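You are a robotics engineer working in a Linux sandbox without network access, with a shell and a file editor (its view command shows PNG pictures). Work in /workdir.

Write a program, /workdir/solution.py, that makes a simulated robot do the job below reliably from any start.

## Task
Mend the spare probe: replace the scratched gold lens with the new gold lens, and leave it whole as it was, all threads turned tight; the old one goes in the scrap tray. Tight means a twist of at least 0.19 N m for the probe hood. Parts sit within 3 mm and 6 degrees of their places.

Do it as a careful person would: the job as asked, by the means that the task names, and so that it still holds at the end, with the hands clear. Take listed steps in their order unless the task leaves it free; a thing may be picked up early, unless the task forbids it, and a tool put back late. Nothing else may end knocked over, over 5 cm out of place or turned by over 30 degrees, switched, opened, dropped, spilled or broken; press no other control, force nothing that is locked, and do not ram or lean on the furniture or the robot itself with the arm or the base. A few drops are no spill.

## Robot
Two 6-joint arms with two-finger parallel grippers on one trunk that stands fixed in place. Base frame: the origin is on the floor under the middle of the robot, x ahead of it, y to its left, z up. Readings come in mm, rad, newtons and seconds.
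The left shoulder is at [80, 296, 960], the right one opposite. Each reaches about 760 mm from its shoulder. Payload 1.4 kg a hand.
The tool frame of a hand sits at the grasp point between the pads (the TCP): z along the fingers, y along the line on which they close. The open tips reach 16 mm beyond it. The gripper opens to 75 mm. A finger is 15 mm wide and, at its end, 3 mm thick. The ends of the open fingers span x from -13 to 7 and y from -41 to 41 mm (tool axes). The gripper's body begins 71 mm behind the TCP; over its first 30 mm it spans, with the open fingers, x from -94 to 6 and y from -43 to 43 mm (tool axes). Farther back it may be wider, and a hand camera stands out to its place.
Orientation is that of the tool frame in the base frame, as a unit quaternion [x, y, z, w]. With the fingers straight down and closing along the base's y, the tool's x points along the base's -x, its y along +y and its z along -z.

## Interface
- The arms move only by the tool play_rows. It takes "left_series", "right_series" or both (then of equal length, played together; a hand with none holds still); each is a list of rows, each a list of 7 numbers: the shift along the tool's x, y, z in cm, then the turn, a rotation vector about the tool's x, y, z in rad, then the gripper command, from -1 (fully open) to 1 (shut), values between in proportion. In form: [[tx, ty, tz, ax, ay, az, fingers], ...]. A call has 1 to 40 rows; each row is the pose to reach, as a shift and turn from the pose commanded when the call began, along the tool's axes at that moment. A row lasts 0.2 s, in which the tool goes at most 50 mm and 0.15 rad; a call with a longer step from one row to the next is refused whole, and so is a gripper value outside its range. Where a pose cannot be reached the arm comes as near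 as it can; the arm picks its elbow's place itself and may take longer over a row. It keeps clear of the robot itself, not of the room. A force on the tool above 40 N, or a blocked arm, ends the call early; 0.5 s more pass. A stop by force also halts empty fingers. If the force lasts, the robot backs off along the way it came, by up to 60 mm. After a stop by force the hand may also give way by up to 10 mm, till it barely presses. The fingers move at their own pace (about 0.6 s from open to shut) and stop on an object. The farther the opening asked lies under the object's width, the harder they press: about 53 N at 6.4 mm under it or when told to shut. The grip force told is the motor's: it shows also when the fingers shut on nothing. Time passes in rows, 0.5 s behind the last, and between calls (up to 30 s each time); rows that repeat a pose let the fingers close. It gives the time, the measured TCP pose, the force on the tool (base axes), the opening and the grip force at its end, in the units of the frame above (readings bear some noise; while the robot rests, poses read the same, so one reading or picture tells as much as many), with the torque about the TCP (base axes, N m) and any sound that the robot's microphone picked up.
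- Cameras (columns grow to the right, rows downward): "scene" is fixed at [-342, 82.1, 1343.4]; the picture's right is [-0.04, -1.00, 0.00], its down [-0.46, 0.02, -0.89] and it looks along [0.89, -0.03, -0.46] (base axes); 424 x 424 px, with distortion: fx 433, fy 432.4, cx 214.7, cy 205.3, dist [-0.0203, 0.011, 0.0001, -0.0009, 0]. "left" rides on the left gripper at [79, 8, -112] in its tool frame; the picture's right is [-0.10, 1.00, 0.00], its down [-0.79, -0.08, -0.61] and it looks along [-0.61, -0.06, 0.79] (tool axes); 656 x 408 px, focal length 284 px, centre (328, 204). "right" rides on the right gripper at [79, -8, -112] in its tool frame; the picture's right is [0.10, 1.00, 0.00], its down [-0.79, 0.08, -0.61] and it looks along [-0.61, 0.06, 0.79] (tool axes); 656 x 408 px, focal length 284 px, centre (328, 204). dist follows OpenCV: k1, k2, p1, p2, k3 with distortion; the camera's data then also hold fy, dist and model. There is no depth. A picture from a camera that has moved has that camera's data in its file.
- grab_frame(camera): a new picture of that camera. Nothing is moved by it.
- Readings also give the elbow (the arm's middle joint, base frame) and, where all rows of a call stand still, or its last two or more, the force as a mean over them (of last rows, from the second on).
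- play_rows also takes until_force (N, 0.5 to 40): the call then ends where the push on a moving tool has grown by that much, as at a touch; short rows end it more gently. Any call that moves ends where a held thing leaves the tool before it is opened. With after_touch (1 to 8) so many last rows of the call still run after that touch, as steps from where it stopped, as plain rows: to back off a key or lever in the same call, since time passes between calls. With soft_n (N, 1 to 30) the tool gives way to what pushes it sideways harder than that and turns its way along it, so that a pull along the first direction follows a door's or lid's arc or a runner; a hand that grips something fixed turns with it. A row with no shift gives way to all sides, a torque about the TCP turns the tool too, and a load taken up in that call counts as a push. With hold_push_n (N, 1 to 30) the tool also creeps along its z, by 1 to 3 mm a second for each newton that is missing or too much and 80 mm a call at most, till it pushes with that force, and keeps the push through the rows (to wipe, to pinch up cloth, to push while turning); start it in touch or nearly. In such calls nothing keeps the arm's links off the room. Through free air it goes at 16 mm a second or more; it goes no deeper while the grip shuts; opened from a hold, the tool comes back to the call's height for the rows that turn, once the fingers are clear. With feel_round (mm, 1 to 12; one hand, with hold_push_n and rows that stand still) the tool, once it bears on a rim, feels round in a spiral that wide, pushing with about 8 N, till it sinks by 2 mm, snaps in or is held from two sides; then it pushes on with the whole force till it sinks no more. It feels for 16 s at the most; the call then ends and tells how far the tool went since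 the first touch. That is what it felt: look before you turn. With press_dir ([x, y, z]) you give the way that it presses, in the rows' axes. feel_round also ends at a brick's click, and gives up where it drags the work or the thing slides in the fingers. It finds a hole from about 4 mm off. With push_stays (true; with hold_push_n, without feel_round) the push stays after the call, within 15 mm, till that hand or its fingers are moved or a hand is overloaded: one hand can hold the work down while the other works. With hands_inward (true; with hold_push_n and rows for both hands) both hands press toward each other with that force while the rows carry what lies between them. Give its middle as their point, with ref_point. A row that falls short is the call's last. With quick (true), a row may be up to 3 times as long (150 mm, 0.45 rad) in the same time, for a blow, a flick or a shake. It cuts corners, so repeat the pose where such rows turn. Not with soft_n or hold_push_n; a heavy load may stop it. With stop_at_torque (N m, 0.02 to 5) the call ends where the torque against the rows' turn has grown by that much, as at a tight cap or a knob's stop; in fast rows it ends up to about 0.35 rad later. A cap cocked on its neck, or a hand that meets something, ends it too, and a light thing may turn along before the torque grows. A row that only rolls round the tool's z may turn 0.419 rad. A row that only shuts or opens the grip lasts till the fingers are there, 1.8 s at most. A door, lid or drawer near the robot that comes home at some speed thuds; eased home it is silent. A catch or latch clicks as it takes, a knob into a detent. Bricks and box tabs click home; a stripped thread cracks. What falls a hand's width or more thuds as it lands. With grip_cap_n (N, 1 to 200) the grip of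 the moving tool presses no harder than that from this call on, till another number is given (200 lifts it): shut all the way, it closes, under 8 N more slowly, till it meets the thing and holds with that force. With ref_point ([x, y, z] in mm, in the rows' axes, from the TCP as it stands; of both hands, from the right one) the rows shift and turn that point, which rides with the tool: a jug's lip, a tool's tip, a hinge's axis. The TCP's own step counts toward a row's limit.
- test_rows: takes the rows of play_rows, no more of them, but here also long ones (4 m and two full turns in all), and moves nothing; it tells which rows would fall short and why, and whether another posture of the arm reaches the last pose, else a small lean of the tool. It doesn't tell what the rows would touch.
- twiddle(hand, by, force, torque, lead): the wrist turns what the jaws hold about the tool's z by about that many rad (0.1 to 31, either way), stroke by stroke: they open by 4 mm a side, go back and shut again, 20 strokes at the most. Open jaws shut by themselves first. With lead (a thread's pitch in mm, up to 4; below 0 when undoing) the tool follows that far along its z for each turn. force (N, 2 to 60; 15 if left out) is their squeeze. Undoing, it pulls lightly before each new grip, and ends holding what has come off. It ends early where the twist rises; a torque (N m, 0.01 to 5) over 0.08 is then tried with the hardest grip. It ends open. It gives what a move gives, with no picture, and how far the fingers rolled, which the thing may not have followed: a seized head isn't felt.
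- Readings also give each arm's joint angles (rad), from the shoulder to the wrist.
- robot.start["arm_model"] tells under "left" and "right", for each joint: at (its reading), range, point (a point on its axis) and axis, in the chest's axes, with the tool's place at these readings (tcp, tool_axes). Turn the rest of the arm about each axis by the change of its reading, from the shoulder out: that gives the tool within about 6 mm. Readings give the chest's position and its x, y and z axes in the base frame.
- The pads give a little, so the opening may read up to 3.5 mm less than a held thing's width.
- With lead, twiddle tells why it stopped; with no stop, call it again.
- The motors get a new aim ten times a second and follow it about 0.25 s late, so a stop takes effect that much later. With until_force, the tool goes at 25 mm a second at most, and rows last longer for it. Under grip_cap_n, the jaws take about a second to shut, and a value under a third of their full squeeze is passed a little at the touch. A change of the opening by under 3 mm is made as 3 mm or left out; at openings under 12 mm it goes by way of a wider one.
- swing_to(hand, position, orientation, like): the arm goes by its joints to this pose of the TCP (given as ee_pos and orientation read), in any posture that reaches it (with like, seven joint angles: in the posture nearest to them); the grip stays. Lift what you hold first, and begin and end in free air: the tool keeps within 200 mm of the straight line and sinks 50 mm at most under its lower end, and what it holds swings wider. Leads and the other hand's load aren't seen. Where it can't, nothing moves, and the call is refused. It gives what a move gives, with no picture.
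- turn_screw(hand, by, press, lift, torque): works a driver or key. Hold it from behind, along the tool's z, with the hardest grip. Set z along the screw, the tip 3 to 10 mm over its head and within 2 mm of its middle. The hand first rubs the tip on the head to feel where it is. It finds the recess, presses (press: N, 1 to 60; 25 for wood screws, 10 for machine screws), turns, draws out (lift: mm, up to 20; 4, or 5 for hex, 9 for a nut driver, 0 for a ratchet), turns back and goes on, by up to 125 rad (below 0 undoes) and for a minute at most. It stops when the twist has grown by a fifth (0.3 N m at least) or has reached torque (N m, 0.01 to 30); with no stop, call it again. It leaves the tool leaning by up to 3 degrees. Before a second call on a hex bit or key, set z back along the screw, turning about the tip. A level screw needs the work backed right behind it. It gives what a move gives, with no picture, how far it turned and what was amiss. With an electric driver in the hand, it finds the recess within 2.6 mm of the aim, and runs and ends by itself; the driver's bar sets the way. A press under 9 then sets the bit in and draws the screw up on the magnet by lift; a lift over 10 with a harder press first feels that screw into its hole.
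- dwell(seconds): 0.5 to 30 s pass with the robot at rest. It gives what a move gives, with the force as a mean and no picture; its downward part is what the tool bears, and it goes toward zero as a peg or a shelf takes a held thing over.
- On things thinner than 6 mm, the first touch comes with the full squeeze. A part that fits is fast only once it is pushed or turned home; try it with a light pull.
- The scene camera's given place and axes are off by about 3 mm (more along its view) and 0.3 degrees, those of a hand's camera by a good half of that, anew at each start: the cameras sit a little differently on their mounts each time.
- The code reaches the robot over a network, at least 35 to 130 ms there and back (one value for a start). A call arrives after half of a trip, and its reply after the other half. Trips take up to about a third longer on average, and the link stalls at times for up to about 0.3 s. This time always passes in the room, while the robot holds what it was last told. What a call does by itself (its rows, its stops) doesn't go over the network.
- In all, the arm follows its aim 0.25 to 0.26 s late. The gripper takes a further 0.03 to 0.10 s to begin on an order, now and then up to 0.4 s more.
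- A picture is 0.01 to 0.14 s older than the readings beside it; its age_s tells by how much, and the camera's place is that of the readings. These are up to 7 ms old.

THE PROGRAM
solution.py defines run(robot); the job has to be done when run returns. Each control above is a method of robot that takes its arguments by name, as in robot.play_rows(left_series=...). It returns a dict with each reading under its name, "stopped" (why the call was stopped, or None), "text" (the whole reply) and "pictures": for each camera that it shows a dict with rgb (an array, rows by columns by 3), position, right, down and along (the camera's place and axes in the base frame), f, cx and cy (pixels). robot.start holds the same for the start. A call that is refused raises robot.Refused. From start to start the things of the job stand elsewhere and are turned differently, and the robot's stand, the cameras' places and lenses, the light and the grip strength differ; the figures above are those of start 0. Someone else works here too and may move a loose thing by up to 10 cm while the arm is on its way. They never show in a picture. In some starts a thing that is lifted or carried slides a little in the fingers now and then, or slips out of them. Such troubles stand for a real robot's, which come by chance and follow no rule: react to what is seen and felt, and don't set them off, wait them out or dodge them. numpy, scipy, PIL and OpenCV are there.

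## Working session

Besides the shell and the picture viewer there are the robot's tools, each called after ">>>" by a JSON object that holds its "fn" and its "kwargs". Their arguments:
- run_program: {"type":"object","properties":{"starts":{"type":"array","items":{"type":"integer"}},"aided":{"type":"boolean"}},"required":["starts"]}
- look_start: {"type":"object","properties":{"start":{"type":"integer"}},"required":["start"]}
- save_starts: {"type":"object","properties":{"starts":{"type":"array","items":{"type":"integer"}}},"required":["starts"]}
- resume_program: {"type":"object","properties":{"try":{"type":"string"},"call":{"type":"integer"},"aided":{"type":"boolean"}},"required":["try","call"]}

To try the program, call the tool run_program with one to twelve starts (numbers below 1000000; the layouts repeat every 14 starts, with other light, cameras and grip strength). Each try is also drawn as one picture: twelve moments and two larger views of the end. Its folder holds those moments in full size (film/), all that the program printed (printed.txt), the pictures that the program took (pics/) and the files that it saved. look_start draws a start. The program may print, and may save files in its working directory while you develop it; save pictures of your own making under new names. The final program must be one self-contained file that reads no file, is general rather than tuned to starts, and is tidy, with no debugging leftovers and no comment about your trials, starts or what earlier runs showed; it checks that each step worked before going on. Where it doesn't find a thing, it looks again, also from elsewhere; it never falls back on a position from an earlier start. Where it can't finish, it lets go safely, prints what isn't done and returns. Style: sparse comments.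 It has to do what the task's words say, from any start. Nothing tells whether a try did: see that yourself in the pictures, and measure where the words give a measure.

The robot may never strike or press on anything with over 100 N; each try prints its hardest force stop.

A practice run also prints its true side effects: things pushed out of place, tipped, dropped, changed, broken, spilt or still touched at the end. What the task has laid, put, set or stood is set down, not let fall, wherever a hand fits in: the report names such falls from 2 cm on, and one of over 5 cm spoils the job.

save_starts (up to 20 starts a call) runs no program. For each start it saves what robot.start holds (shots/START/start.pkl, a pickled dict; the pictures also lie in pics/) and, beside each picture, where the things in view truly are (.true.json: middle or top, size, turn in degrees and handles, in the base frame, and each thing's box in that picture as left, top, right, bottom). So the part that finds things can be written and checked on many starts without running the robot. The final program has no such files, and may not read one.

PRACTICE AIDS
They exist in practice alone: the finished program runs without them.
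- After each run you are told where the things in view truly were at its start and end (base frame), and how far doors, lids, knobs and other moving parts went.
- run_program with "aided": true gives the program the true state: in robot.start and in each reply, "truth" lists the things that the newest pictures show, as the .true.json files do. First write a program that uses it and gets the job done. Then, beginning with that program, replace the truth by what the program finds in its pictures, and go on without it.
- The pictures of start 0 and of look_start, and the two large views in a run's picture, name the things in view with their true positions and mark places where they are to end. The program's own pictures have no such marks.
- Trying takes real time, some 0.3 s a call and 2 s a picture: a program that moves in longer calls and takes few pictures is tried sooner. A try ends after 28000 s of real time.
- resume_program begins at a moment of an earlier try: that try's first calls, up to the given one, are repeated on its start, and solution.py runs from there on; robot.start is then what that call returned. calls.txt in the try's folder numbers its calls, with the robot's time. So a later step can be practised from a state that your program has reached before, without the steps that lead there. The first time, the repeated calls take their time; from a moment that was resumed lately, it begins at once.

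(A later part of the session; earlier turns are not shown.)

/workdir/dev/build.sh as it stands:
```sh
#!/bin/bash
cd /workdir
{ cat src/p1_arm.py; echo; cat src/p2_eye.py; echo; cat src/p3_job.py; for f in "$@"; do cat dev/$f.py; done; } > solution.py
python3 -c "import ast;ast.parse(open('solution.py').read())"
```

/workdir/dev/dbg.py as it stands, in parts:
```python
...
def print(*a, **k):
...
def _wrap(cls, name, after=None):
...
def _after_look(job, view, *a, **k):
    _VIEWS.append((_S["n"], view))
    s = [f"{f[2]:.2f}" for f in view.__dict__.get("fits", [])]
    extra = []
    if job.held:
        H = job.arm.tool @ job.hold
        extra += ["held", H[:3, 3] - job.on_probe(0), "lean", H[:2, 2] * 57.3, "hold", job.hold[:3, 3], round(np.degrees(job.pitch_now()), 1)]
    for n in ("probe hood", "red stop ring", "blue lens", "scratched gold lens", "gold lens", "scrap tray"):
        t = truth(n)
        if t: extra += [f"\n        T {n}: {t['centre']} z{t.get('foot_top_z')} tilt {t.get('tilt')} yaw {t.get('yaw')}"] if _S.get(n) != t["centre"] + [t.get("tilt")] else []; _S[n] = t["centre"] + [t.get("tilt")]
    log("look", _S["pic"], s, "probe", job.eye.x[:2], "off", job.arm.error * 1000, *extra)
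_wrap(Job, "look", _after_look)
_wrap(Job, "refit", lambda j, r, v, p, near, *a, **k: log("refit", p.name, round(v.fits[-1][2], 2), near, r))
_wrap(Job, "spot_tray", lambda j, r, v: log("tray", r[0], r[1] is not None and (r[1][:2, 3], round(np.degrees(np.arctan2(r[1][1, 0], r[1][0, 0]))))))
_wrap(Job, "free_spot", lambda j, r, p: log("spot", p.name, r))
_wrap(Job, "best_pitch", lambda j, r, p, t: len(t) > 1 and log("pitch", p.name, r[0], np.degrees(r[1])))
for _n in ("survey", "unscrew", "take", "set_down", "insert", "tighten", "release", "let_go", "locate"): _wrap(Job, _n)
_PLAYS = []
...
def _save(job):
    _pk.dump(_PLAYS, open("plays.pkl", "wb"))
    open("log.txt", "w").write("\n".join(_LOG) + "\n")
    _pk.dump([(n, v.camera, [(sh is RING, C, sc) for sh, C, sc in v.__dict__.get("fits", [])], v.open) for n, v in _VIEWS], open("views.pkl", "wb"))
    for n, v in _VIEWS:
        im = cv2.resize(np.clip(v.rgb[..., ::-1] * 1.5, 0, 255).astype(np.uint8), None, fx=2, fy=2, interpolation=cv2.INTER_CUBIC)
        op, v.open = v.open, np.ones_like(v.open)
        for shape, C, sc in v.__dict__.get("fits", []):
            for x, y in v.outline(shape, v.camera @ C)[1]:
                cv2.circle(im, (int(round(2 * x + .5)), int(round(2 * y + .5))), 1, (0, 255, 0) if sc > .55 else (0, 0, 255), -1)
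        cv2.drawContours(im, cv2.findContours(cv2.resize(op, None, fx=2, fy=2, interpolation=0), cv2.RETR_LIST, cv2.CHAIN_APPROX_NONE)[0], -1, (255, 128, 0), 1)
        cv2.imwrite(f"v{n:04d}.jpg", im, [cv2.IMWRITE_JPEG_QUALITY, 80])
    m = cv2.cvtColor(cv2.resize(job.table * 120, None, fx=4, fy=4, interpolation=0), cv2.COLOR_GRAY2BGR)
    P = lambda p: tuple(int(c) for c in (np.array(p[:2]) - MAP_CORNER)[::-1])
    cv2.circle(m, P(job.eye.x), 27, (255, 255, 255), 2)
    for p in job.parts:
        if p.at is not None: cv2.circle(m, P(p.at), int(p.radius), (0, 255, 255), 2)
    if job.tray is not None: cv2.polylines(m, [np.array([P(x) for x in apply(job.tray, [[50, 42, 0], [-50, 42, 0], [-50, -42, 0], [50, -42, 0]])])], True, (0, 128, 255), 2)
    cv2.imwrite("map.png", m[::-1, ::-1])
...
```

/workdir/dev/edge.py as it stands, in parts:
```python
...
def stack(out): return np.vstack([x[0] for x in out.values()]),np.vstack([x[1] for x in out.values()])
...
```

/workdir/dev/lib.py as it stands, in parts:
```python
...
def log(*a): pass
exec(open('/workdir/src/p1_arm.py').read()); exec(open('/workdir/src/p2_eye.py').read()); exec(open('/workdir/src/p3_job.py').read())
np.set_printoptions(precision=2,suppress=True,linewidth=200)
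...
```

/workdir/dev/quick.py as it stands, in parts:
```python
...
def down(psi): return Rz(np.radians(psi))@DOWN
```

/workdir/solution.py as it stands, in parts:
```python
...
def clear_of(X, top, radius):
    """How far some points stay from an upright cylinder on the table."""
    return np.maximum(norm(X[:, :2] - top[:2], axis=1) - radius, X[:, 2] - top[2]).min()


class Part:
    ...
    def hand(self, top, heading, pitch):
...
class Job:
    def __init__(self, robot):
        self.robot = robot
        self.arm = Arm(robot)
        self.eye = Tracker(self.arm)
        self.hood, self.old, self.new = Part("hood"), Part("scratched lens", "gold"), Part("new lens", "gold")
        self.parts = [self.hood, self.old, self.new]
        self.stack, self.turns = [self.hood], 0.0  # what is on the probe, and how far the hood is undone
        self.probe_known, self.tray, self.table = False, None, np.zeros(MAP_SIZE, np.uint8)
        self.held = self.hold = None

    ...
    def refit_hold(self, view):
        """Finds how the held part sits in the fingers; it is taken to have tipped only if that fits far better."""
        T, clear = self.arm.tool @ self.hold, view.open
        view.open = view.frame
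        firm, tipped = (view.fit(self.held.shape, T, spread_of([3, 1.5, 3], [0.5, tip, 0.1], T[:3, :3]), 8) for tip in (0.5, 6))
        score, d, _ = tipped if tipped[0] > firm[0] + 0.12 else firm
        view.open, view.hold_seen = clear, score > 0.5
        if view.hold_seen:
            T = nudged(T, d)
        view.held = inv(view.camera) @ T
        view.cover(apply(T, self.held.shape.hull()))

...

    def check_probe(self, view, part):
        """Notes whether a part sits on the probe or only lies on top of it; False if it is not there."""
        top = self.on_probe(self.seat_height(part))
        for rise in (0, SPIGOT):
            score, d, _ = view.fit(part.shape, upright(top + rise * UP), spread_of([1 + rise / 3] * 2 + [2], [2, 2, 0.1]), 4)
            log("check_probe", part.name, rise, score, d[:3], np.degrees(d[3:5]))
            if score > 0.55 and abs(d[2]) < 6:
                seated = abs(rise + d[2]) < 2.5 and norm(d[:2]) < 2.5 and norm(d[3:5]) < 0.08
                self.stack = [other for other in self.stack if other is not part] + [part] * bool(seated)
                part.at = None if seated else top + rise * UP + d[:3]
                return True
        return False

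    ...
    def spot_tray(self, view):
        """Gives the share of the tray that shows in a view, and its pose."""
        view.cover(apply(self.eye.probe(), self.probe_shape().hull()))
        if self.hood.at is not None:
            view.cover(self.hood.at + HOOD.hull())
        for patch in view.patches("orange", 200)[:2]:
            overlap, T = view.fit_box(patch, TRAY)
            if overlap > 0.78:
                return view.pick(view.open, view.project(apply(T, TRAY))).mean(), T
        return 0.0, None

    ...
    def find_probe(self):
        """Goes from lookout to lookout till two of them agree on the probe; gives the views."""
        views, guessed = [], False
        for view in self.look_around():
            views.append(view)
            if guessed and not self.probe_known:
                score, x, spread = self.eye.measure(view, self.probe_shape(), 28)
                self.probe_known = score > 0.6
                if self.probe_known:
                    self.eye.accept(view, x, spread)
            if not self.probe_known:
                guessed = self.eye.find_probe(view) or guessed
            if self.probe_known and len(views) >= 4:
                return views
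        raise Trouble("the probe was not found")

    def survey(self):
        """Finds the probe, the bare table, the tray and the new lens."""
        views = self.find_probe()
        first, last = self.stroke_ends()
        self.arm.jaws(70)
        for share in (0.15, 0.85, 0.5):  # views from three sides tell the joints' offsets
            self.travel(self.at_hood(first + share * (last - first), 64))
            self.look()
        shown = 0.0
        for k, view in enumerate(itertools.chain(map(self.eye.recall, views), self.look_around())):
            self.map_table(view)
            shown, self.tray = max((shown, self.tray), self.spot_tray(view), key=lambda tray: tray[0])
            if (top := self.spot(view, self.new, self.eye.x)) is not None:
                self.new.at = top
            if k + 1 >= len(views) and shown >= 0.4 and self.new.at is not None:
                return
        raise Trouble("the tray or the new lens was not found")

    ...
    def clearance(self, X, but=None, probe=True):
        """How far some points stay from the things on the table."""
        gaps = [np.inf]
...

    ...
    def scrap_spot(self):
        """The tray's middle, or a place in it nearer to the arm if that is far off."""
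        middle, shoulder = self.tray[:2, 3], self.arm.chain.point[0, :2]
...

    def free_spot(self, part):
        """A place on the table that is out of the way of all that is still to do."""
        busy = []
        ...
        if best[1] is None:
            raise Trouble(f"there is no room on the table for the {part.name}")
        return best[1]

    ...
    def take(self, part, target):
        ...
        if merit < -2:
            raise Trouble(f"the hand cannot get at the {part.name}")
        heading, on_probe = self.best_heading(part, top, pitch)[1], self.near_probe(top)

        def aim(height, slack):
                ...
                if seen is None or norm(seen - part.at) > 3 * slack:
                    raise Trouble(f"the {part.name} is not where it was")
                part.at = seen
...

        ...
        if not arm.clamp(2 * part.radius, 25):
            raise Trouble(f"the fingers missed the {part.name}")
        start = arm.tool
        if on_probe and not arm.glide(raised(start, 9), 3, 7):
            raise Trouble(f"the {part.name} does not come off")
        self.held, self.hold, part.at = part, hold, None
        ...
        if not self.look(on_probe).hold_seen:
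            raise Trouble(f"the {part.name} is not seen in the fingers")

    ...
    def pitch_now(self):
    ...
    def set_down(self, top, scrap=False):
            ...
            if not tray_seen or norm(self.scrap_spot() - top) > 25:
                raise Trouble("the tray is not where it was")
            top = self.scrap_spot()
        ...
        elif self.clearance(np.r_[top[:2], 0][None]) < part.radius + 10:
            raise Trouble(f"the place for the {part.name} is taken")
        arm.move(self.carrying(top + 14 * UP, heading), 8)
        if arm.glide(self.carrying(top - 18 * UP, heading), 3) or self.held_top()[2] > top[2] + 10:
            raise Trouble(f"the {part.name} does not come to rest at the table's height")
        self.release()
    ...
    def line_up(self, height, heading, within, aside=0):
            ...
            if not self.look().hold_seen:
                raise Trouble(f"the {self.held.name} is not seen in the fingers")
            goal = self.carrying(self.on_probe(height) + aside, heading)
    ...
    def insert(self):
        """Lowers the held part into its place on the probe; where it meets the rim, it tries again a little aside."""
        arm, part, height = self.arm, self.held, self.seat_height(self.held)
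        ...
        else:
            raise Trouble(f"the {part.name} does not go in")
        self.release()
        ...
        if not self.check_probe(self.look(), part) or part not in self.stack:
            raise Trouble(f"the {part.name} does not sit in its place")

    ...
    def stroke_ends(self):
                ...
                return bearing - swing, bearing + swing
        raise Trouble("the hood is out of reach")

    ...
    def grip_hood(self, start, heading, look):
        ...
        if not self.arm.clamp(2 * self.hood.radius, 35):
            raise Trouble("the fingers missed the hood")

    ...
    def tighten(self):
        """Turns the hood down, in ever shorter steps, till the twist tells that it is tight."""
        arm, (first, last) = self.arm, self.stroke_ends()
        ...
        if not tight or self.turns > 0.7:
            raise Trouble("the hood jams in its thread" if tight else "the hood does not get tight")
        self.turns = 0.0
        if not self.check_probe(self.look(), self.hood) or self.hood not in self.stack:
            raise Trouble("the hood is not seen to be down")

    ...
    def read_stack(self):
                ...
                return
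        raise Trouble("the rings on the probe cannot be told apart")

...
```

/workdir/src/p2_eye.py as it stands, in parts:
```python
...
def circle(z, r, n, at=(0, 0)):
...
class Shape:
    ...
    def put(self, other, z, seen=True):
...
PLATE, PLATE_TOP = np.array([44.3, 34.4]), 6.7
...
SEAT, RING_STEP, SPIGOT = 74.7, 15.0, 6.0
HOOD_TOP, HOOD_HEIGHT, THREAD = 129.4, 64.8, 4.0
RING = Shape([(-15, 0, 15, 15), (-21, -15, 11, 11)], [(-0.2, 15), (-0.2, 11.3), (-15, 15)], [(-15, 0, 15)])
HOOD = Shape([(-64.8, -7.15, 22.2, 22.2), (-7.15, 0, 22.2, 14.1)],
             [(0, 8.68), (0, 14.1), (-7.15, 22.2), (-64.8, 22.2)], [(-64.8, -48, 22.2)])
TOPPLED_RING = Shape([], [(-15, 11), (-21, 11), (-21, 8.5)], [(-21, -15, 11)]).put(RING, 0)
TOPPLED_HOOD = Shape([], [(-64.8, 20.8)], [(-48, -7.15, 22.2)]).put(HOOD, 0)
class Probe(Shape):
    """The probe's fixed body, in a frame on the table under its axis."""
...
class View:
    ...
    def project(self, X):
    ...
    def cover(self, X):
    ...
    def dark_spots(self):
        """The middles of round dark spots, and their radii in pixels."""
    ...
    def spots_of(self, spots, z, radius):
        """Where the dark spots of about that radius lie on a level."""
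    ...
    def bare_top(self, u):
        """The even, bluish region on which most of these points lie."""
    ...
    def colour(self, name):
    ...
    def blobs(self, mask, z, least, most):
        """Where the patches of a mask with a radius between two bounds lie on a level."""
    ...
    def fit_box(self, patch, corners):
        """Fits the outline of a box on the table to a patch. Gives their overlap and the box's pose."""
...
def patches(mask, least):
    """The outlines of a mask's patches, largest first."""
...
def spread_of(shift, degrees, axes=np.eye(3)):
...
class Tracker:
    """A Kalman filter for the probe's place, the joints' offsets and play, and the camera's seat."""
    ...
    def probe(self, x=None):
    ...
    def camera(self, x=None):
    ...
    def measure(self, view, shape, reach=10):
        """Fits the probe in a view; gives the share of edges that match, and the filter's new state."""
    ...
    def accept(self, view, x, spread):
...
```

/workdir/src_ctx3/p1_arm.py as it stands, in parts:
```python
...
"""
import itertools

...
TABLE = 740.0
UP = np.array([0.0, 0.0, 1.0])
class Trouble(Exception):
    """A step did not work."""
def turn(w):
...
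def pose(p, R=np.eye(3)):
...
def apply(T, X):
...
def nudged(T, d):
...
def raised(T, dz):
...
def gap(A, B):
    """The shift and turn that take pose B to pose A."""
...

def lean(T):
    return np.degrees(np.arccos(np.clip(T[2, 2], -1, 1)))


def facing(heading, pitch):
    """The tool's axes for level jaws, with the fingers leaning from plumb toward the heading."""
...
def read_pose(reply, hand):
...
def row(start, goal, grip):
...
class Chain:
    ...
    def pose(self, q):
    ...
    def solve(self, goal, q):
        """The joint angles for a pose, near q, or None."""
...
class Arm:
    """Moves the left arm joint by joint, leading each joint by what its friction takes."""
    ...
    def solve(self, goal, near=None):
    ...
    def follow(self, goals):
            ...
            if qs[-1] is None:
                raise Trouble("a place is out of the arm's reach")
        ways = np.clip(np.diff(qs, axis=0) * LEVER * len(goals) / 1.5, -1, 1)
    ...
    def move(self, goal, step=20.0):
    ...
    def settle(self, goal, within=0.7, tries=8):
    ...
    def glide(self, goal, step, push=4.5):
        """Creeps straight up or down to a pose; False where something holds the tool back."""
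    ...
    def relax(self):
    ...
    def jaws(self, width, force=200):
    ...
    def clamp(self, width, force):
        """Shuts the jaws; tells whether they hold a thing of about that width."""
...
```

```bash
cd /workdir; cat > src/p3_job.py <<'E'
# ---------------------------------------------------------------- the job

PINCH = np.array([-2.0, 0.0, 12.5])  # the point between the pads that goes to a part's waist
CELL, MAP_CORNER, MAP_SIZE = 4.0, np.array([240.0, -260.0]), (140, 180)
CELLS = np.dstack([MAP_CORNER + CELL * np.moveaxis(np.indices(MAP_SIZE), 0, -1), np.full(MAP_SIZE, TABLE)])
# distance and bearing from the shoulder, height, pitch of the fingers
LOOKOUTS = [(300, -2, 1000, 8), (290, -24, 1000, 16), (310, -47, 1000, 10), (430, -32, 990, 20),
            (260, -58, 1000, 8), (250, -34, 1000, 6), (380, -12, 1000, 16), (420, -55, 990, 18)]
TRAY_SIDES, TRAY_HEIGHT, TRAY_FLOOR = np.array([100.0, 85.0]), 24.0, 3.0
TRAY = np.array([(x * a, y * b, z) for a, b in ((50, 39.5), (47, 42.5))
                 for x in (-1, 1) for y in (-1, 1) for z in (0, TRAY_HEIGHT)])
SWINGS = np.radians([0, 15, -15, 30, -30, 45, -45, 60, -60, 80, -80, 100, -100])
QUARTER = np.pi / 2
STROKE_PITCH = np.radians(16)
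TIGHT = 0.58  # N m as read: the twist asked for, the wrist's friction and a margin
HOPELESS = -6


def first(pair):
    return pair[0]


def upright(p, heading=0.0):
    return pose(p, turn(UP * heading))


def heading_of(T):
    return np.arctan2(-T[0, 1], T[1, 1])


def toppled(T):
    return T[2, 2] < 0.7


def landing(hold):
    """The tilt at which a part in that hold is set down: as near upright as the hand's pitch allows."""
    lean = np.arctan2(-hold[0, 2], -hold[2, 2])
    rest = next(tilt for tilt in np.array([0, 1, -1, 2, -2]) * QUARTER if abs(lean - tilt) < 1.05)
    return lean - np.clip(lean - rest, -0.66, 0.84)


def hand_points(width):
    w = width / 2
    edges = [((x0, s * (w + 4), 17), (x1, s * (w + 22), -71)) for x0, x1 in ((6, 7), (-12, -70)) for s in (-1, 1)]
    edges += [((x, -62, z), (x, 62, z)) for x, z in ((7, -66), (-94, -66))]
    edges += [((7, y, -90), (100, y, -100)) for y in (-18, 8, 34)] + [((105, -18, -135), (105, 34, -135))]
    return np.vstack([np.linspace(a, b, 10) for a, b in edges])


def clear_of(X, middle, radius, top):
    """How far some points stay from an upright cylinder on the table."""
    return np.maximum(norm(X[:, :2] - middle[:2], axis=1) - radius, X[:, 2] - top).min()


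class Part:
    """A ring of some colour, or the hood. Its foot is the point of the floor under its waist."""

    def __init__(self, name, colour=None):
        self.name, self.colour = name, colour
        self.shapes = (RING, TOPPLED_RING) if colour else (HOOD, TOPPLED_HOOD)
        self.radius, self.height, self.waist, self.depth = (15, 21, 7.5, 13) if colour else (22.2, HOOD_HEIGHT, 33.5, 39)
        self.hull, self.hand = self.shapes[0].hull(), hand_points(2 * self.radius + 18)
        self.at, self.put = None, False  # its pose while it is loose, and whether the hand left it there

    def shape(self, T):
        return self.shapes[int(toppled(T))]

    def resting(self, foot, heading=0.0, tilt=0.0):
        """Its pose on a floor, with the top tilted toward the heading."""
        R = turn(UP * heading) @ turn([0, tilt, 0])
        return pose(np.r_[foot[:2] + self.waist * R[:2, 2], foot[2] - (self.hull @ R[2]).min()], R)

    def foot(self, T):
        return np.r_[apply(T, -self.waist * UP)[:2], apply(T, self.hull)[:, 2].min()]

    def settled(self, T):
        tilt = np.arctan2(-T[2, 0], T[2, 2])
        return self.resting(self.foot(T), heading_of(T), np.round(tilt / QUARTER) * QUARTER)

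    def clearance(self, X, T):
        middle, hull = self.foot(T), apply(T, self.hull)
        return clear_of(X, middle, norm((hull - middle)[:, :2], axis=1).max(), hull[:, 2].max())

    def hold(self, lean):
        """Its pose in the tool's frame, when the fingers lean so much against its axis."""
        R = facing(0, lean).T
        return pose(PINCH + (self.waist + 5.5 * (abs(lean) > 2)) * R[:, 2], R)

    def grasp(self, top, heading):
        return upright(top, heading) @ inv(self.hold(STROKE_PITCH))

    def fit(self, view, T, spread, reach):
        """Fits it near a pose; gives the share of edges that match and the correction."""
        score, d, _ = view.fit(self.shape(T), T, spread, reach)
        if d @ inv(spread) @ d > 20 or self.colour and view.share(self.colour, apply(nudged(T, d), self.hull)) < 0.15:
            score = 0.0
        return score, d


class Job:
    def __init__(self, robot):
        self.robot = robot
        self.arm = Arm(robot)
        self.eye = Tracker(self.arm)
        self.hood, self.old, self.new = Part("hood"), Part("scratched lens", "gold"), Part("new lens", "gold")
        self.stack = [self.old, Part("blue ring", "blue"), Part("red ring", "red"), self.hood]  # from the bottom up
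        self.parts, self.wanted = self.stack + [self.new], []
        self.turns, self.tight = 0.0, False  # how far the hood is undone
        self.probe_known, self.tray = False, None
        self.table, self.unseen = np.zeros(MAP_SIZE, np.uint8), np.zeros(MAP_SIZE)
        self.held = self.hold = self.doubt = None

    # ---- where things are

    def on_probe(self, height):
        return self.eye.probe()[:3, 3] + height * UP

    def near_probe(self, T):
        return norm(T[:2, 3] - self.eye.x[:2]) < 15

    def seat_height(self, part):
        if part is self.hood:
            return HOOD_TOP + np.clip(self.turns, 0, THREAD)
        return SEAT + RING_STEP * (1 + (self.stack + [part]).index(part))

    def seat(self, part):
        return self.on_probe(self.seat_height(part) - part.height)

    def loose(self, but=None):
        return [part for part in self.parts if part.at is not None and part is not but]

    def forget(self, part):
        self.stack, part.at = [other for other in self.stack if other is not part], None

    def probe_shape(self):
        if self.hood in self.stack:
            return Probe().put(HOOD, self.seat_height(self.hood), seen=self.turns == 0)
        return Probe(len(self.stack))

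    def in_tray(self, p):
        return self.tray is not None and (np.abs(apply(inv(self.tray), p)[:2]) < TRAY_SIDES / 2 - 6).all()

    def old_in_tray(self):
        return self.old.at is not None and self.in_tray(self.old.foot(self.old.at))

    def look(self, probe=True):
        view = self.eye.look()
        if self.held:
            self.refit_hold(view)
        if probe and self.probe_known:
            score, x, spread = self.eye.measure(view, self.probe_shape())
            if score > 0.55:
                self.eye.accept(view, x, spread)
        if self.held:
            self.hold = self.eye.seat() @ view.held
        return view

    def refit_hold(self, view):
        """Finds how the held part sits in the fingers; it is taken to have tipped only if that fits far better."""
        T, clear = self.arm.tool @ self.hold, view.open
        view.open = view.frame
        axes, shape = upright(UP, heading_of(T))[:3, :3], self.held.shapes[int(self.hold[0, 2] > 0 or self.hold[2, 2] > 0)]
        firm, tipped = (view.fit(shape, T, spread_of([3, 1.5, 3], [0.5, tip, 0.1], axes), 8) for tip in (0.5, 6))
        score, d, _ = tipped if tipped[0] > firm[0] + 0.12 else firm
        view.open, view.hold_seen = clear, score > 0.5
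        if view.hold_seen:
            T = nudged(T, d)
        view.held = inv(view.camera) @ T
        view.cover(apply(T, self.held.hull))

    def refit(self, view, part, T, slack=6.0):
        """The pose of a part that rests near pose T, or None."""
        score, d = part.fit(view, T, spread_of([slack, slack, 2.5], [0.7, 0.7, 0.1 + 3 * toppled(T)]), 2.5 * slack)
        return part.settled(nudged(T, d)) if score > 0.55 else None

    def check_probe(self, view, part):
        """Notes whether a part sits on the probe or only lies on top of it; False if it is not there."""
        for rise in (0, SPIGOT):
            T = part.resting(self.seat(part) + rise * UP)
            score, d = part.fit(view, T, spread_of([1 + rise / 3] * 2 + [2], [2, 2, 0.1]), 4)
            log("check_probe", part.name, rise, score, d[:3], np.degrees(d[3:5]))
            if score > 0.55 and abs(d[2]) < 6:
                self.forget(part)
                if abs(rise + d[2]) < 2.5 and norm(d[:2]) < 2.5 and norm(d[3:5]) < 0.08 or part is self.hood and self.turns < THREAD:
                    self.stack.append(part)
                else:
                    part.at = part.settled(nudged(T, d))
                return True
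        return False

    def hide_tall(self, view):
        view.cover(apply(self.eye.probe(), self.probe_shape().hull()))
        if self.hood.at is not None:
            view.cover(apply(self.hood.at, self.hood.hull))
        return view

    def candidates(self, view, part, near):
        """The places in a view where a part may have its foot, nearest first."""
        self.hide_tall(view)
        if part.colour:
            places = view.blobs(view.colour(part.colour), TABLE + 12, 9, 28)
        else:
            places = list(view.spots_of(view.dark_spots(), TABLE + part.height, 8.7))
        feet = [np.r_[p[:2], TABLE + TRAY_FLOOR * self.in_tray(p)] for p in places if self.unseen_depth(p[None]) < 15]
        return sorted((foot for foot in feet if not self.taken(foot, part)), key=lambda foot: norm((foot - near)[:2]))

    def taken(self, foot, part):
        if part is self.new and self.old_in_tray() and self.in_tray(foot):
            return True
        return any(norm((other.foot(other.at) - foot)[:2]) < 22 for other in self.loose(part))

    def spot(self, view, part, near):
        """The pose of a part that stands upright somewhere in a view, or None."""
        fits = (self.refit(view, part, part.resting(foot), 8) for foot in self.candidates(view, part, near))
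        return next((T for T in fits if T is not None), None)

    def spot_tray(self, view):
        """Gives the share of the tray that shows in a view, and its pose."""
        for patch in patches(self.hide_tall(view).colour("orange"), 200)[:2]:
            overlap, T = view.fit_box(patch, TRAY)
            if overlap > 0.78:
                return view.pick(view.open, view.project(apply(T, TRAY))).mean(), T
        return 0.0, None

    def notice(self, view):
        """Notes where the tray and the loose parts in a view have been moved to; tells whether the tray shows."""
        share, tray = self.spot_tray(view)
        if share >= 0.4:
            if self.old_in_tray():
                self.old.at = pose((tray - self.tray)[:3, 3]) @ self.old.at
            self.tray = tray
        for part in self.loose(but=self.old):
            in_sight = view.pick(view.open, view.project(apply(part.at, part.hull))).mean() > 0.8
            if in_sight and self.refit(view, part, part.at) is None:
                T = self.spot(view, part, part.at[:3, 3])
                part.at = part.at if T is None else T
        return share >= 0.4

    def map_table(self, view):
        """Adds the bare table in a view to the map. Unseen ground beyond the probe may have things on it."""
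        around = view.project(apply(self.eye.probe(), np.vstack([circle(0, r, 40)[0] for r in (70, 90)])))
        self.table |= view.pick(view.bare_top(around), view.project(CELLS))
        seen = cv2.morphologyEx(self.table, cv2.MORPH_CLOSE, cv2.getStructuringElement(cv2.MORPH_ELLIPSE, (41, 41)))
        beyond = norm(CELLS[..., :2], axis=2) > norm(self.eye.x[:2])
        self.unseen = CELL * cv2.distanceTransform((1 - seen) & beyond, cv2.DIST_L2, 5)

    def unseen_depth(self, X):
        cells = np.clip(np.round((X[:, :2] - MAP_CORNER) / CELL).astype(int), 0, np.subtract(MAP_SIZE, 1))
        return (self.unseen[tuple(cells.T)] - 0.5 * (X[:, 2] - TABLE)).max()

    def lookouts(self):
        for r, bearing, z, pitch in LOOKOUTS:
            bearing = np.radians(bearing)
            yield pose(np.r_[self.arm.chain.point[0, :2] + r * turn(UP * bearing)[:2, 0], z], facing(bearing, np.radians(pitch)))

    def look_around(self):
        self.arm.jaws(20)
        for goal in self.lookouts():
            self.travel(goal)
            yield self.look()

    def find_probe(self):
        """Goes from lookout to lookout till two of them agree on the probe; gives the views."""
        views, guessed = [], False
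        for view in self.look_around():
            views.append(view)
            if guessed and not self.probe_known:
                score, x, spread = self.eye.measure(view, self.probe_shape(), 28)
                self.probe_known = score > 0.6
                if self.probe_known:
                    self.eye.accept(view, x, spread)
            if not self.probe_known:
                guessed = self.eye.find_probe(view) or guessed
            if self.probe_known and len(views) >= 4:
                return views
        raise Trouble("the probe was not found")

    def survey(self):
        """Finds the probe, the bare table, the tray and the new lens."""
        views = self.find_probe()
        self.arm.jaws(70)
        for share in (0.15, 0.85, 0.5):  # views from three sides tell the joints' offsets
            self.travel(self.at_hood(np.interp(share, [0, 1], self.stroke_ends()), 64))
            self.look()
        for view in map(self.eye.recall, views):
            self.map_table(view)
        shown = 0.0
        for k, view in enumerate(itertools.chain(views, self.look_around())):
            if k >= len(views):
                self.map_table(view)
            shown, self.tray = max((shown, self.tray), self.spot_tray(view), key=first)
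            if (T := self.spot(view, self.new, self.on_probe(0))) is not None:
                self.new.at = T
            if k + 1 >= len(views) and shown >= 0.4 and self.new.at is not None:
                return
        raise Trouble("the tray or the new lens was not found")

    def identify(self, part, foot):
        """Takes a close look at a place; gives the pose of the part that rests there any way up, or None."""
        arm, X = self.arm, hand_points(20)
        for height, pitch, swing in itertools.product((100, 140, 190), (0.2, 0.5), SWINGS):
            R = facing(arm.chain.bearing(foot) + swing, pitch)
            goal = pose(foot + height * UP - (pitch - 0.2) * height * R[:3, 2] * [2, 2, 0], R)
            sight = np.linspace((goal @ self.eye.mount)[:3, 3], foot, 20)[:-5]
            if self.clearance(apply(goal, X)) > 26 and self.clearance(sight) > 12 and arm.room(goal) > 0.05:
                break
        else:
            return None
        arm.jaws(20)
        self.travel(goal)
        view, best = self.look(), (0.6, None)
        foot = next((near for near in self.candidates(view, part, foot) if norm(near - foot) < 40), foot)
        for heading, tilt in [(0, 0), (0, np.pi)] + [(k * np.pi / 6, QUARTER) for k in range(12)]:
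            T = part.resting(foot, heading, tilt)
            score, d = part.fit(view, T, spread_of([10, 10, 4], [1, 1, 12 * (tilt == QUARTER) + 0.1]), 20)
            log("identify", round(np.degrees(heading)), round(np.degrees(tilt)), score, d[:3], np.degrees(d[3:]))
            if not self.taken(part.foot(nudged(T, d)), part):
                best = max(best, (score, part.settled(nudged(T, d))), key=first)
        return best[1]

    def locate(self, part, near):
        """Looks for a part from where the hand is, then from the lookouts."""
        self.forget(part)
        tried = []
        for view in itertools.chain([self.look()], self.look_around()):
            if self.check_probe(view, part):
                return
            for foot in self.candidates(view, part, near)[:3]:
                if sum(norm(foot - other) < 20 for other in tried) < 2:
                    tried.append(foot)
                    part.at = self.identify(part, foot)
                    if part.at is not None:
                        return
        raise Trouble(f"the {part.name} was not found")

    # ---- where the hand may go

    def clearance(self, X, but=None, probe=True):
        """How far some points stay from the things on the table."""
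        gaps = [np.inf] + [part.clearance(X, part.at) for part in self.loose(but)]
        if self.probe_known and probe:
            top = TABLE + (self.seat_height(self.stack[-1]) if self.stack else SEAT)
            outside = (np.abs(apply(inv(self.eye.probe()), X)[:, :2]) - PLATE).max(1)
            gaps += [clear_of(X, self.eye.x, 24, top), np.maximum(outside, X[:, 2] - TABLE - PLATE_TOP).min()]
        if self.tray is not None:
            outside = (np.abs(apply(inv(self.tray), X)[:, :2]) - TRAY_SIDES / 2 + 2).max(1)
            gaps.append(np.maximum(np.abs(outside) - 2, X[:, 2] - TABLE - TRAY_HEIGHT).min())
        return min(gaps)

    def travel(self, goal):
        """Goes to a pose, as high over the things on the way as they need."""
        arm, X, end = self.arm, hand_points(self.arm.width), self.arm.solve(goal)
        if end is None:
            raise Trouble("a place is out of the arm's reach")
        if self.held:
            X = np.vstack([X, apply(self.hold, self.held.hull)])
        d = gap(goal, arm.tool)
        n = 3 + int(max(norm(d[:3]) / 15, np.abs(end - arm.q).max() / 0.1))
        line = [arm.chain.pose(q + arm.error) for q in np.linspace(arm.q, end, n)]
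        heights = np.array([T[2, 3] for T in line])
        apart = np.abs(np.arange(n) - np.arange(n)[:, None]) * norm(d[:2]) / (n - 1)
        for margin in (26, 18, 10):
            lift = np.array([self.lift_needed(apply(T, X), margin) for T in line])
            roof = (np.where(lift > 0, heights + lift, 0) - 1.2 * np.maximum(apart - 20, 0)).max(1)
            path = [raised(T, max(0, z - T[2, 3])) for T, z in zip(line, roof)]
            if all(arm.room(T) > -0.06 for T in path):
                break
        if roof[0] > heights[0] + 6:
            arm.move(path[0], 10)
            arm.settle(path[0], 4, 3)
        arm.follow(path[1:])
        if roof[-1] > heights[-1] + 6:
            arm.move(goal, 10)

    def lift_needed(self, X, margin):
        return next(dz for dz in itertools.count(0, 4)
                    if min(self.clearance(X + dz * UP), X[:, 2].min() + dz - TABLE) > margin)

    def merit(self, part, T, hold):
        """How well the hand gets at a part in pose T with that hold: 12 at best, at a pinch below 0."""
        tool = T @ inv(hold)
        X = apply(tool, part.hand)
        room = min(self.arm.room(tool), self.arm.room(raised(tool, part.depth + 40)) + 0.04)
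        merit = min(12, self.clearance(X, part, not self.near_probe(T)) - 5, 50 * np.sign(room) * np.sqrt(abs(room)) - 12.5)
        return merit - np.clip(0.3 * self.unseen_depth(X), 0, 6)

    def best_pose(self, part, foot, hold):
        """The merit and pose of a part at a place, turned to suit the hand. A part laid flat never faces away."""
        best, tilt = (-np.inf, None), landing(hold)
        for swing in SWINGS:
            most = 12 - 3.8 * abs(swing)
            if most > best[0] and not (abs(tilt - QUARTER) < 0.5 and abs(swing) < 1.3):
                T = part.resting(foot, self.arm.chain.bearing(foot) + swing, tilt)
                best = max(best, (min(most, self.merit(part, T, hold)), T), key=first)
        return best

    def best_hold(self, part, feet):
        """The hold with which the hand best gets at an upright part in all these places, and its merit."""
        best = (-np.inf,)
        for lean in np.radians(np.arange(16, 49, 4)):
            if 12 - 12 * lean > best[0]:
                merit = min(self.best_pose(part, foot, part.hold(lean))[0] for foot in feet)
                best = max(best, (merit - 12 * lean, merit, part.hold(lean)), key=first)
        return best[1:]

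    def scrap_spot(self):
        """The tray's middle, or a place in it nearer to the arm if that is far off."""
        middle, shoulder = self.tray[:2, 3], self.arm.chain.point[0, :2]
        distance = norm(middle - shoulder)
        return np.r_[middle + (shoulder - middle) / distance * np.clip((distance - 590) / 2, 0, 12), TABLE + TRAY_FLOOR]

    def free_spot(self, part, hold=None):
        """A place on the table that is out of the way of all that is still to do."""
        busy = []
        for other, foot in [(other, other.foot(other.at)) for other in self.loose(part)] + [(self.old, self.scrap_spot())]:
            usual = self.best_hold(other, [foot])[1]
            busy.append(apply(self.best_pose(other, foot, usual)[1] @ inv(usual), other.hand))
        edge = cv2.distanceTransform(cv2.morphologyEx(self.table, cv2.MORPH_CLOSE, np.ones((3, 3))), cv2.DIST_L2, 5) * CELL
        ranked = []
        for cell in map(tuple, np.argwhere(edge[::3, ::3] > part.radius + 14) * 3):
            foot = CELLS[cell]
            apart = self.clearance(foot[None], part)
            if apart > part.radius + 20 and clear_of(np.vstack(busy), foot, part.radius, TABLE + part.height) > 12:
                far = 0.15 * norm(foot - self.on_probe(0)) + 0.4 * max(0, self.arm.chain.distance(foot) - 490)
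                ranked.append((min(apart, 75) + 0.7 * min(edge[cell], 60) - far, foot))
        best = (HOPELESS, None)
        for _, foot in sorted(ranked, key=first, reverse=True)[:120:3]:
            merit = first(self.best_hold(part, [foot]) if hold is None else self.best_pose(part, foot, hold))
            best = max(best, (merit, foot), key=first)
            if merit >= 6.5:
                break
        if best[1] is None:
            raise Trouble(f"there is no room on the table for the {part.name}")
        return best[1]

    # ---- taking and putting

    def pick(self, part, T, hold):
        """Grips a part that is in pose T, and lifts it."""
        arm, on_probe = self.arm, self.near_probe(T)

        def aim(height, slack):
            nonlocal T
            view = self.look(on_probe)
            T = part.resting(self.seat(part), heading_of(T)) if part in self.stack else self.refit(view, part, T, slack)
            if T is None:
                raise Trouble(f"the {part.name} is not where it was")
            return raised(T @ inv(hold), height)

        arm.jaws(2 * part.radius + 26)
        self.travel(raised(T @ inv(hold), part.depth + 26 + 8 * toppled(T)))
        arm.settle(aim(part.depth + 18, 7), 2)
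        arm.move(raised(T @ inv(hold), 10), 8)
        arm.glide(aim(0.5, 3), 4)
        arm.settle(aim(0, 3), 0.6)
        hold = inv(arm.tool) @ T
        hold[1, 3] = 0
        if not arm.clamp(2 * part.radius, 25):
            raise Trouble(f"the fingers missed the {part.name}")
        start, part.put = arm.tool, False
        if on_probe and not arm.glide(raised(start, 9), 3, 7):
            raise Trouble(f"the {part.name} does not come off")
        self.held, self.hold = part, hold
        self.forget(part)
        if on_probe and part is self.hood:
            arm.glide(raised(start, 66), 7, 12)
        else:
            arm.move(raised(start, 25), 6)
        if not self.look(on_probe).hold_seen and not toppled(T):
            raise Trouble(f"the {part.name} is not seen in the fingers")

    def take(self, part, target):
        """Picks up an upright part so that the hand also gets to the target with it."""
        foot = self.seat(part) if part in self.stack else part.foot(part.at)
        merit, hold = self.best_hold(part, [foot, target])
        if merit < HOPELESS:
            raise Trouble(f"the hand cannot get at the {part.name}")
        self.pick(part, self.best_pose(part, foot, hold)[1], hold)

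    def carrying(self, T, above=0.0):
        return raised(T @ inv(self.hold), above)

    def held_height(self):
        return (self.arm.tool @ self.hold)[2, 3]

    def release(self):
        arm, part = self.arm, self.held
        arm.relax()
        part.at, part.put, self.held = part.settled(arm.tool @ self.hold), True, None
        arm.jaws(2 * part.radius + 16)
        arm.move(raised(arm.tool, part.depth + 20), 8)

    def set_down(self, foot):
        arm, part, scrap = self.arm, self.held, self.in_tray(foot)
        T = self.best_pose(part, foot, self.hold)[1]
        self.travel(self.carrying(T, 50 if scrap else 35))
        tray_seen = self.notice(self.look(False))
        if scrap:
            if not tray_seen or norm(self.scrap_spot() - foot) > 25:
                raise Trouble("the tray is not where it was")
            T = pose(self.scrap_spot() - foot) @ T
            arm.settle(self.carrying(T, 35), 3, 3)
        elif self.clearance(foot[None]) < part.radius + 10:
            raise Trouble(f"the place for the {part.name} is taken")
        arm.move(self.carrying(T, 14), 8)
        if arm.glide(self.carrying(T, -18), 3) or self.held_height() > T[2, 3] + 10:
            raise Trouble(f"the {part.name} does not come to rest at the table's height")
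        self.release()
        part.at[2, 3] = part.settled(T)[2, 3]
        part.at = self.refit(self.look(False), part, part.at)
        if part.at is None:
            raise Trouble(f"the {part.name} is not as it was put")

    def over_seat(self, above, heading, aside=0):
        return self.carrying(self.held.resting(self.seat(self.held) + aside, heading), above)

    def line_up(self, above, heading, within, aside=0):
        """Brings the held part to that height over its seat on the probe, by sight."""
        for _ in range(4):
            if not self.look().hold_seen:
                raise Trouble(f"the {self.held.name} is not seen in the fingers")
            goal = self.over_seat(above, heading, aside)
            miss = gap(goal, self.arm.tool)
            log("line_up", -miss[:3], np.degrees(-miss[3:]))
            if abs(miss[2]) > 3:
                self.arm.glide(goal, 3 if miss[2] > -15 else 6)
            elif norm(miss[:2]) < within and miss[2] < 1.2:
                return
            self.arm.settle(goal, 0.7 * within)

    def insert(self):
        """Lowers the held part into its place on the probe; where it meets the rim, it tries again a little aside."""
        arm, part, top = self.arm, self.held, TABLE + self.seat_height(self.held)
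        heading = heading_of(self.best_pose(part, self.seat(part), self.hold)[1])
        self.travel(self.over_seat(72 if part is self.hood else 26, heading))
        if part is self.hood:
            self.line_up(59, heading, 1.2)
        for k in range(8):
            aside = 0.75 * np.sqrt(k) * turn(UP * 2.4 * k)[0]
            self.line_up(14 if part is self.hood else 8, heading, 0.6, aside)
            for push in (4.5, 7):
                if self.held_height() > top + 1.8:
                    arm.glide(self.over_seat(-4, heading, aside), 2, push)
            log("seat", k, (arm.tool @ self.hold)[:3, 3] - self.on_probe(top - TABLE))
            if self.held_height() < top + 3.5:
                break
        else:
            raise Trouble(f"the {part.name} does not go in")
        self.release()
        self.stack, part.at = self.stack + [part], None
        if not self.check_probe(self.look(), part) or part not in self.stack:
            raise Trouble(f"the {part.name} does not sit in its place")

    # ---- the hood's thread

    def stroke_ends(self):
        top = self.on_probe(HOOD_TOP)
        bearing = self.arm.chain.bearing(top)
        for swing in np.radians(np.arange(90, 20, -10)):
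            if all(self.arm.room(self.hood.grasp(top, bearing + s)) > 0.08 for s in (-swing, swing)):
                return bearing - swing, bearing + swing
        raise Trouble("the hood is out of reach")

    def at_hood(self, heading, above=0.0):
        return self.hood.grasp(self.on_probe(self.seat_height(self.hood) + above), heading)

    def revolve(self, start, end, above=0.0):
        self.arm.follow([self.at_hood(heading, above) for heading in np.linspace(start, end, 2 + int(abs(end - start) / 0.1))[1:]])

    def reach_hood(self):
        arm, heading = self.arm, np.mean(self.stroke_ends())
        arm.jaws(70)
        self.travel(self.at_hood(heading, 64))
        arm.settle(self.at_hood(heading, 52), 2)
        arm.move(self.at_hood(heading, 2), 8)
        self.look()
        return heading

    def grip_hood(self, start, heading, look):
        self.revolve(start, heading)
        if look:
            self.look()
        self.arm.settle(self.at_hood(heading), 1.2, 4)
        if not self.arm.clamp(2 * self.hood.radius, 35):
            raise Trouble("the fingers missed the hood")

    def loosen_grip(self):
        self.arm.relax()
        self.arm.jaws(64)

    def unscrew(self):
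        low, high = self.stroke_ends()
        heading, goal = self.reach_hood(), max(THREAD + 0.4, self.turns + 0.9)
        while self.turns < goal:
            self.grip_hood(heading, low, heading != high)
            self.turns += (high - low) / (2 * np.pi)
            self.revolve(low, high)
            self.loosen_grip()
            heading = high
        self.revolve(high, (low + high) / 2)
        self.arm.move(raised(self.arm.tool, 58), 8)

    def tighten(self, hood):
        """Turns the hood down, in ever shorter steps, till the twist tells that it is tight."""
        arm, (low, high) = self.arm, self.stroke_ends()
        heading, tight = self.reach_hood(), False
        while self.turns > -1.6 and not tight:
            self.grip_hood(heading, high, self.turns == THREAD)
            heading = high
            while heading > low + 0.01 and not tight:
                step = min(heading - low, 0.025 if arm.twist > 0.3 else np.clip(np.pi * (self.turns - 0.1), 0.08, 0.8))
                self.turns -= step / (2 * np.pi)
                self.revolve(heading, heading - step, -0.7)
                heading, tight = heading - step, arm.twist > TIGHT
                log("screw", self.turns, heading, arm.twist, arm.width)
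            self.loosen_grip()
        arm.move(raised(arm.tool, 62), 8)
        if not tight or self.turns > 0.7:
            raise Trouble("the hood jams in its thread" if tight else "the hood does not get tight")
        self.turns = 0.0
        score, d = hood.fit(self.look(), hood.resting(self.seat(hood)), spread_of([1, 1, 2], [2, 2, 0.1]), 4)
        log("down", score, d[:3], np.degrees(d[3:5]))
        if score < 0.55 or d[2] > 2.5:
            raise Trouble("the hood is not seen to be down")
        self.tight = True

    # ---- the steps

    def move_right_arm_aside(self):
        start = read_pose(self.robot.start, "right")
        if start[1, 3] > -220:
            goal = pose([start[0, 3], -260, start[2, 3]], start[:3, :3])
            self.robot.play_rows(right_series=[row(start, nudged(start, gap(goal, start) * k / 12), -1) for k in range(1, 13)])

    def park(self, part):
        if part is self.hood and part in self.stack:
            self.unscrew()
        spot = self.free_spot(part)
        self.take(part, spot)
        self.set_down(spot)

    def read_stack(self, _):
        """Tells the order of the rings on the probe by the colours of their flanks."""
        top = self.on_probe(self.seat_height(self.stack[-1]))
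        for swing in (0, 0.5, -0.5):
            self.travel(self.old.grasp(top + 45 * UP, self.arm.chain.bearing(top) + swing))
            view = self.look()
            toward = np.arctan2(*(view.camera[:3, 3] - top)[1::-1])
            flank = 15 * np.array([turn(UP * (toward + a))[:, 0] for a in np.linspace(-0.7, 0.7, 9)])
            levels = [view.project(self.on_probe(SEAT + RING_STEP * (k + 0.5)) + flank) for k in range(len(self.stack))]
            shares = {part: [view.pick(view.colour(part.colour), level).mean() for level in levels] for part in self.stack}
            log("stack", list(shares.values()))
            order = max(itertools.permutations(self.stack), key=lambda order: sum(shares[part][k] for k, part in enumerate(order)))
            if sum(shares[part][k] < 0.4 for k, part in enumerate(order)) <= 1:
                self.stack = list(order)
                self.wanted = [self.new if part is self.old else part for part in order] + [self.hood]
                return
        raise Trouble("the rings on the probe cannot be told apart")

    def scrap(self, part):
        self.take(part, self.scrap_spot())
        self.set_down(self.scrap_spot())

    def scrapped(self):
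        """Whether the old lens is in the tray. If it fell in and is easy to get at, it is still to be set down."""
        old = self.old
        return self.old_in_tray() and (old.put or toppled(old.at) or first(self.best_hold(old, [old.foot(old.at)])) < 3)

    def fit(self, part):
        if part is self.hood:
            self.turns = THREAD
        self.take(part, self.seat(part))
        self.insert()

    def stand_up(self, part):
        """Gives a toppled part a quarter turn; where the hand cannot pitch so far, it is only laid another way."""
        foot, (x, y, z) = part.foot(part.at), part.at[:3, 2]
        toward = np.arctan2(y, x)
        if z < -0.7:
            ways = [(self.arm.chain.bearing(foot) + swing, -180, 42, 12 - 3.8 * abs(swing)) for swing in SWINGS]
        else:
            ways = [(toward + np.pi, -90, 42, 12), (toward, 90, -38, 10), (toward + np.pi, -90, 14, 0), (toward, 90, 14, 0)]
        best = (HOPELESS, None)
        for heading, tilt, pitch, most in ways:
            T, hold = part.resting(foot, heading, np.radians(tilt)), part.hold(np.radians(tilt + pitch))
            log("way", round(np.degrees(heading - self.arm.chain.bearing(foot))), tilt, pitch, self.merit(part, T, hold))
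            best = max(best, (min(most, self.merit(part, T, hold)), (T, hold)), key=first)
        if best[1] is None:
            raise Trouble(f"the hand cannot get at the toppled {part.name}")
        T, hold = best[1]
        spot = self.free_spot(part, hold)
        self.pick(part, T, hold)
        self.set_down(spot)

    def let_go(self):
        """Frees the hand and lifts it clear; what it carries is set down on the table."""
        arm = self.arm
        if self.held and arm.load:
            if self.near_probe(arm.tool @ self.hold):
                clear = TABLE + self.seat_height(self.held) + 1.6 * self.held.depth
                arm.glide(raised(arm.tool, max(1, clear - self.held_height())), 6, 12)
            return self.set_down(self.free_spot(self.held, self.hold))
        self.held = None
        arm.relax()
        if arm.width > 5:
            arm.jaws(min(75, arm.width + 18))
        if arm.room(raised(arm.tool, 55)) > -0.06:
            arm.move(raised(arm.tool, 55), 10)

    def recover(self, part):
        """After a mishap: frees the hand, and finds the part (with the old lens, the tray too) anew."""
        near = self.arm.tool[:3, 3]
        self.let_go()
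        self.locate(part, near if part.at is None else part.at[:3, 3])
        if part is self.old and not any(self.notice(view) for view in self.look_around()):
            raise Trouble("the tray was not found")
        self.doubt = None

    def next_step(self):
        """The step that is due as things stand and the part that it is about, or None when all is done."""
        if self.doubt:
            return self.recover, self.doubt
        for part in self.loose():
            if self.near_probe(part.at):
                return self.park, part
            if toppled(part.at) and not (part is self.old and self.scrapped()):
                return self.stand_up, part
        if not self.wanted:
            return (self.park, self.hood) if self.hood in self.stack else (self.read_stack, None)
        if self.stack != self.wanted[:len(self.stack)]:
            return self.scrap if self.stack[-1] is self.old else self.park, self.stack[-1]
        if not self.scrapped():
            return self.scrap, self.old
        if self.stack != self.wanted:
            return self.fit, self.wanted[len(self.stack)]
        if not self.tight:
            return self.tighten if self.turns == THREAD else self.park, self.hood

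    def work(self):
        self.move_right_arm_aside()
        self.survey()
        begun = collections.Counter()
        while step := self.next_step():
            action, part = step
            begun[step] += 1
            if begun[step] > 8:
                raise Trouble("the same step keeps failing")
            try:
                action(part)
            except Trouble as trouble:
                print(f"Mishap: {trouble}.")
                self.doubt = part

    def withdraw(self):
        for _ in range(3):
            try:
                if not self.tight:
                    self.let_go()
                return self.travel(next(self.lookouts()))
            except Trouble as trouble:
                print(f"Mishap: {trouble}.")

    def not_done(self):
        left = [f"the {part.name} is not on the probe" for part in self.parts if part not in self.stack + [self.old]]
        return ["the scratched lens is not in the tray"] * (not self.old_in_tray()) + left + ["the hood is not checked as tight"]


def run(robot):
    job = Job(robot)
    try:
        job.work()
    except (Trouble, robot.Refused) as trouble:
        print(f"Stopped: {trouble}. Not done: {'; '.join(job.not_done())}.")
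    job.withdraw()
E
sed -i 's/^import itertools/import collections\nimport itertools/' src/p1_arm.py
python3 - <<'E'
p='/workdir/src/p1_arm.py'; s=open(p).read()
s=s.replace('''def lean(T):
    return np.degrees(np.arccos(np.clip(T[2, 2], -1, 1)))


''','')
open(p,'w').write(s)
p='/workdir/dev/dbg.py'; s=open(p).read()
s=s.replace("round(np.degrees(job.pitch_now()), 1)","round(np.degrees(np.arctan2(-job.hold[0, 2], -job.hold[2, 2])), 1)")
s=s.replace('''log("refit", p.name, round(v.fits[-1][2], 2), near, r))''','''log("refit", p.name, round(v.fits[-1][2], 2), "col", round(v.share(p.colour, apply(v.camera @ v.fits[-1][1], p.hull)), 2) if p.colour else "", near[:3, 3], r if r is None else (r[:3, 3], r[:3, 2])))''')
s=s.replace('''_wrap(Job, "free_spot", lambda j, r, p: log''','''_wrap(Job, "free_spot", lambda j, r, p, *a: log''')
s=s.replace('''_wrap(Job, "best_pitch", lambda j, r, p, t: len(t) > 1 and log("pitch", p.name, r[0], np.degrees(r[1])))''','''_wrap(Job, "best_hold", lambda j, r, p, t: len(t) > 1 and log("pitch", p.name, r[0], np.degrees(np.arctan2(-r[1][0, 2], -r[1][2, 2]))))
_wrap(Job, "candidates", lambda j, r, v, p, near: log("cands", p.name, *r))
_wrap(Job, "identify", lambda j, r, p, f: log("identified", p.name, f, r if r is None else (r[:3, 3], r[:3, 2])))''')
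s=s.replace('''("survey", "unscrew", "take", "set_down", "insert", "tighten", "release", "let_go", "locate")''','''("survey", "unscrew", "take", "set_down", "insert", "tighten", "release", "let_go", "locate", "stand_up")''')
s=s.replace("cv2.circle(m, P(p.at), int","cv2.circle(m, P(p.at[:3, 3]), int")
s=s.replace("m = cv2.cvtColor(cv2.resize(job.table * 120,","m = cv2.cvtColor(cv2.resize(job.table * 120 + np.uint8(40) * (job.unseen > 0),")
open(p,'w').write(s)
E
dev/build.sh dbg; python3 -c "
exec(open('dev/lib.py').read())
p=Part('r','red')
for l in (16,48,-48,52,104,-76,-138):
    h=p.hold(np.radians(l)); t=landing(h); T=p.resting(np.array([0,0,0.]),0,t); X=apply(T@inv(h),p.hand); print(l,h[:3,3],np.degrees(t).round(),X[:,2].min().round(1), X[:40,2].min().round(1))
for l,t in ((-48,-90),(52,90),(104,90),(-138,-180)):
    h=p.hold(np.radians(l)); T=p.resting(np.array([0,0,0.]),0,np.radians(t)); X=apply(T@inv(h),p.hand); print('pick',l,X[:,2].min().round(1), X[:40,2].min().round(1))
"
```

```text
16 [-4.07  0.    5.29] 0.0 7.0 7.0
48 [-7.57  0.    7.48] 0.0 4.5 4.5
-48 [3.57 0.   7.48] -10.0 5.5 5.5
52 [-7.91  0.    7.88] 4.0 5.2 5.2
104 [-9.28  0.   14.31] 90.0 8.6 8.6
-76 [ 5.28  0.   10.69] -90.0 8.6 8.6
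-138 [ 6.7   0.   22.16] -100.0 7.2 7.2
pick -48 6.2 6.2
pick 52 5.2 5.2
pick 104 8.6 8.6
pick -138 4.3 4.3
```

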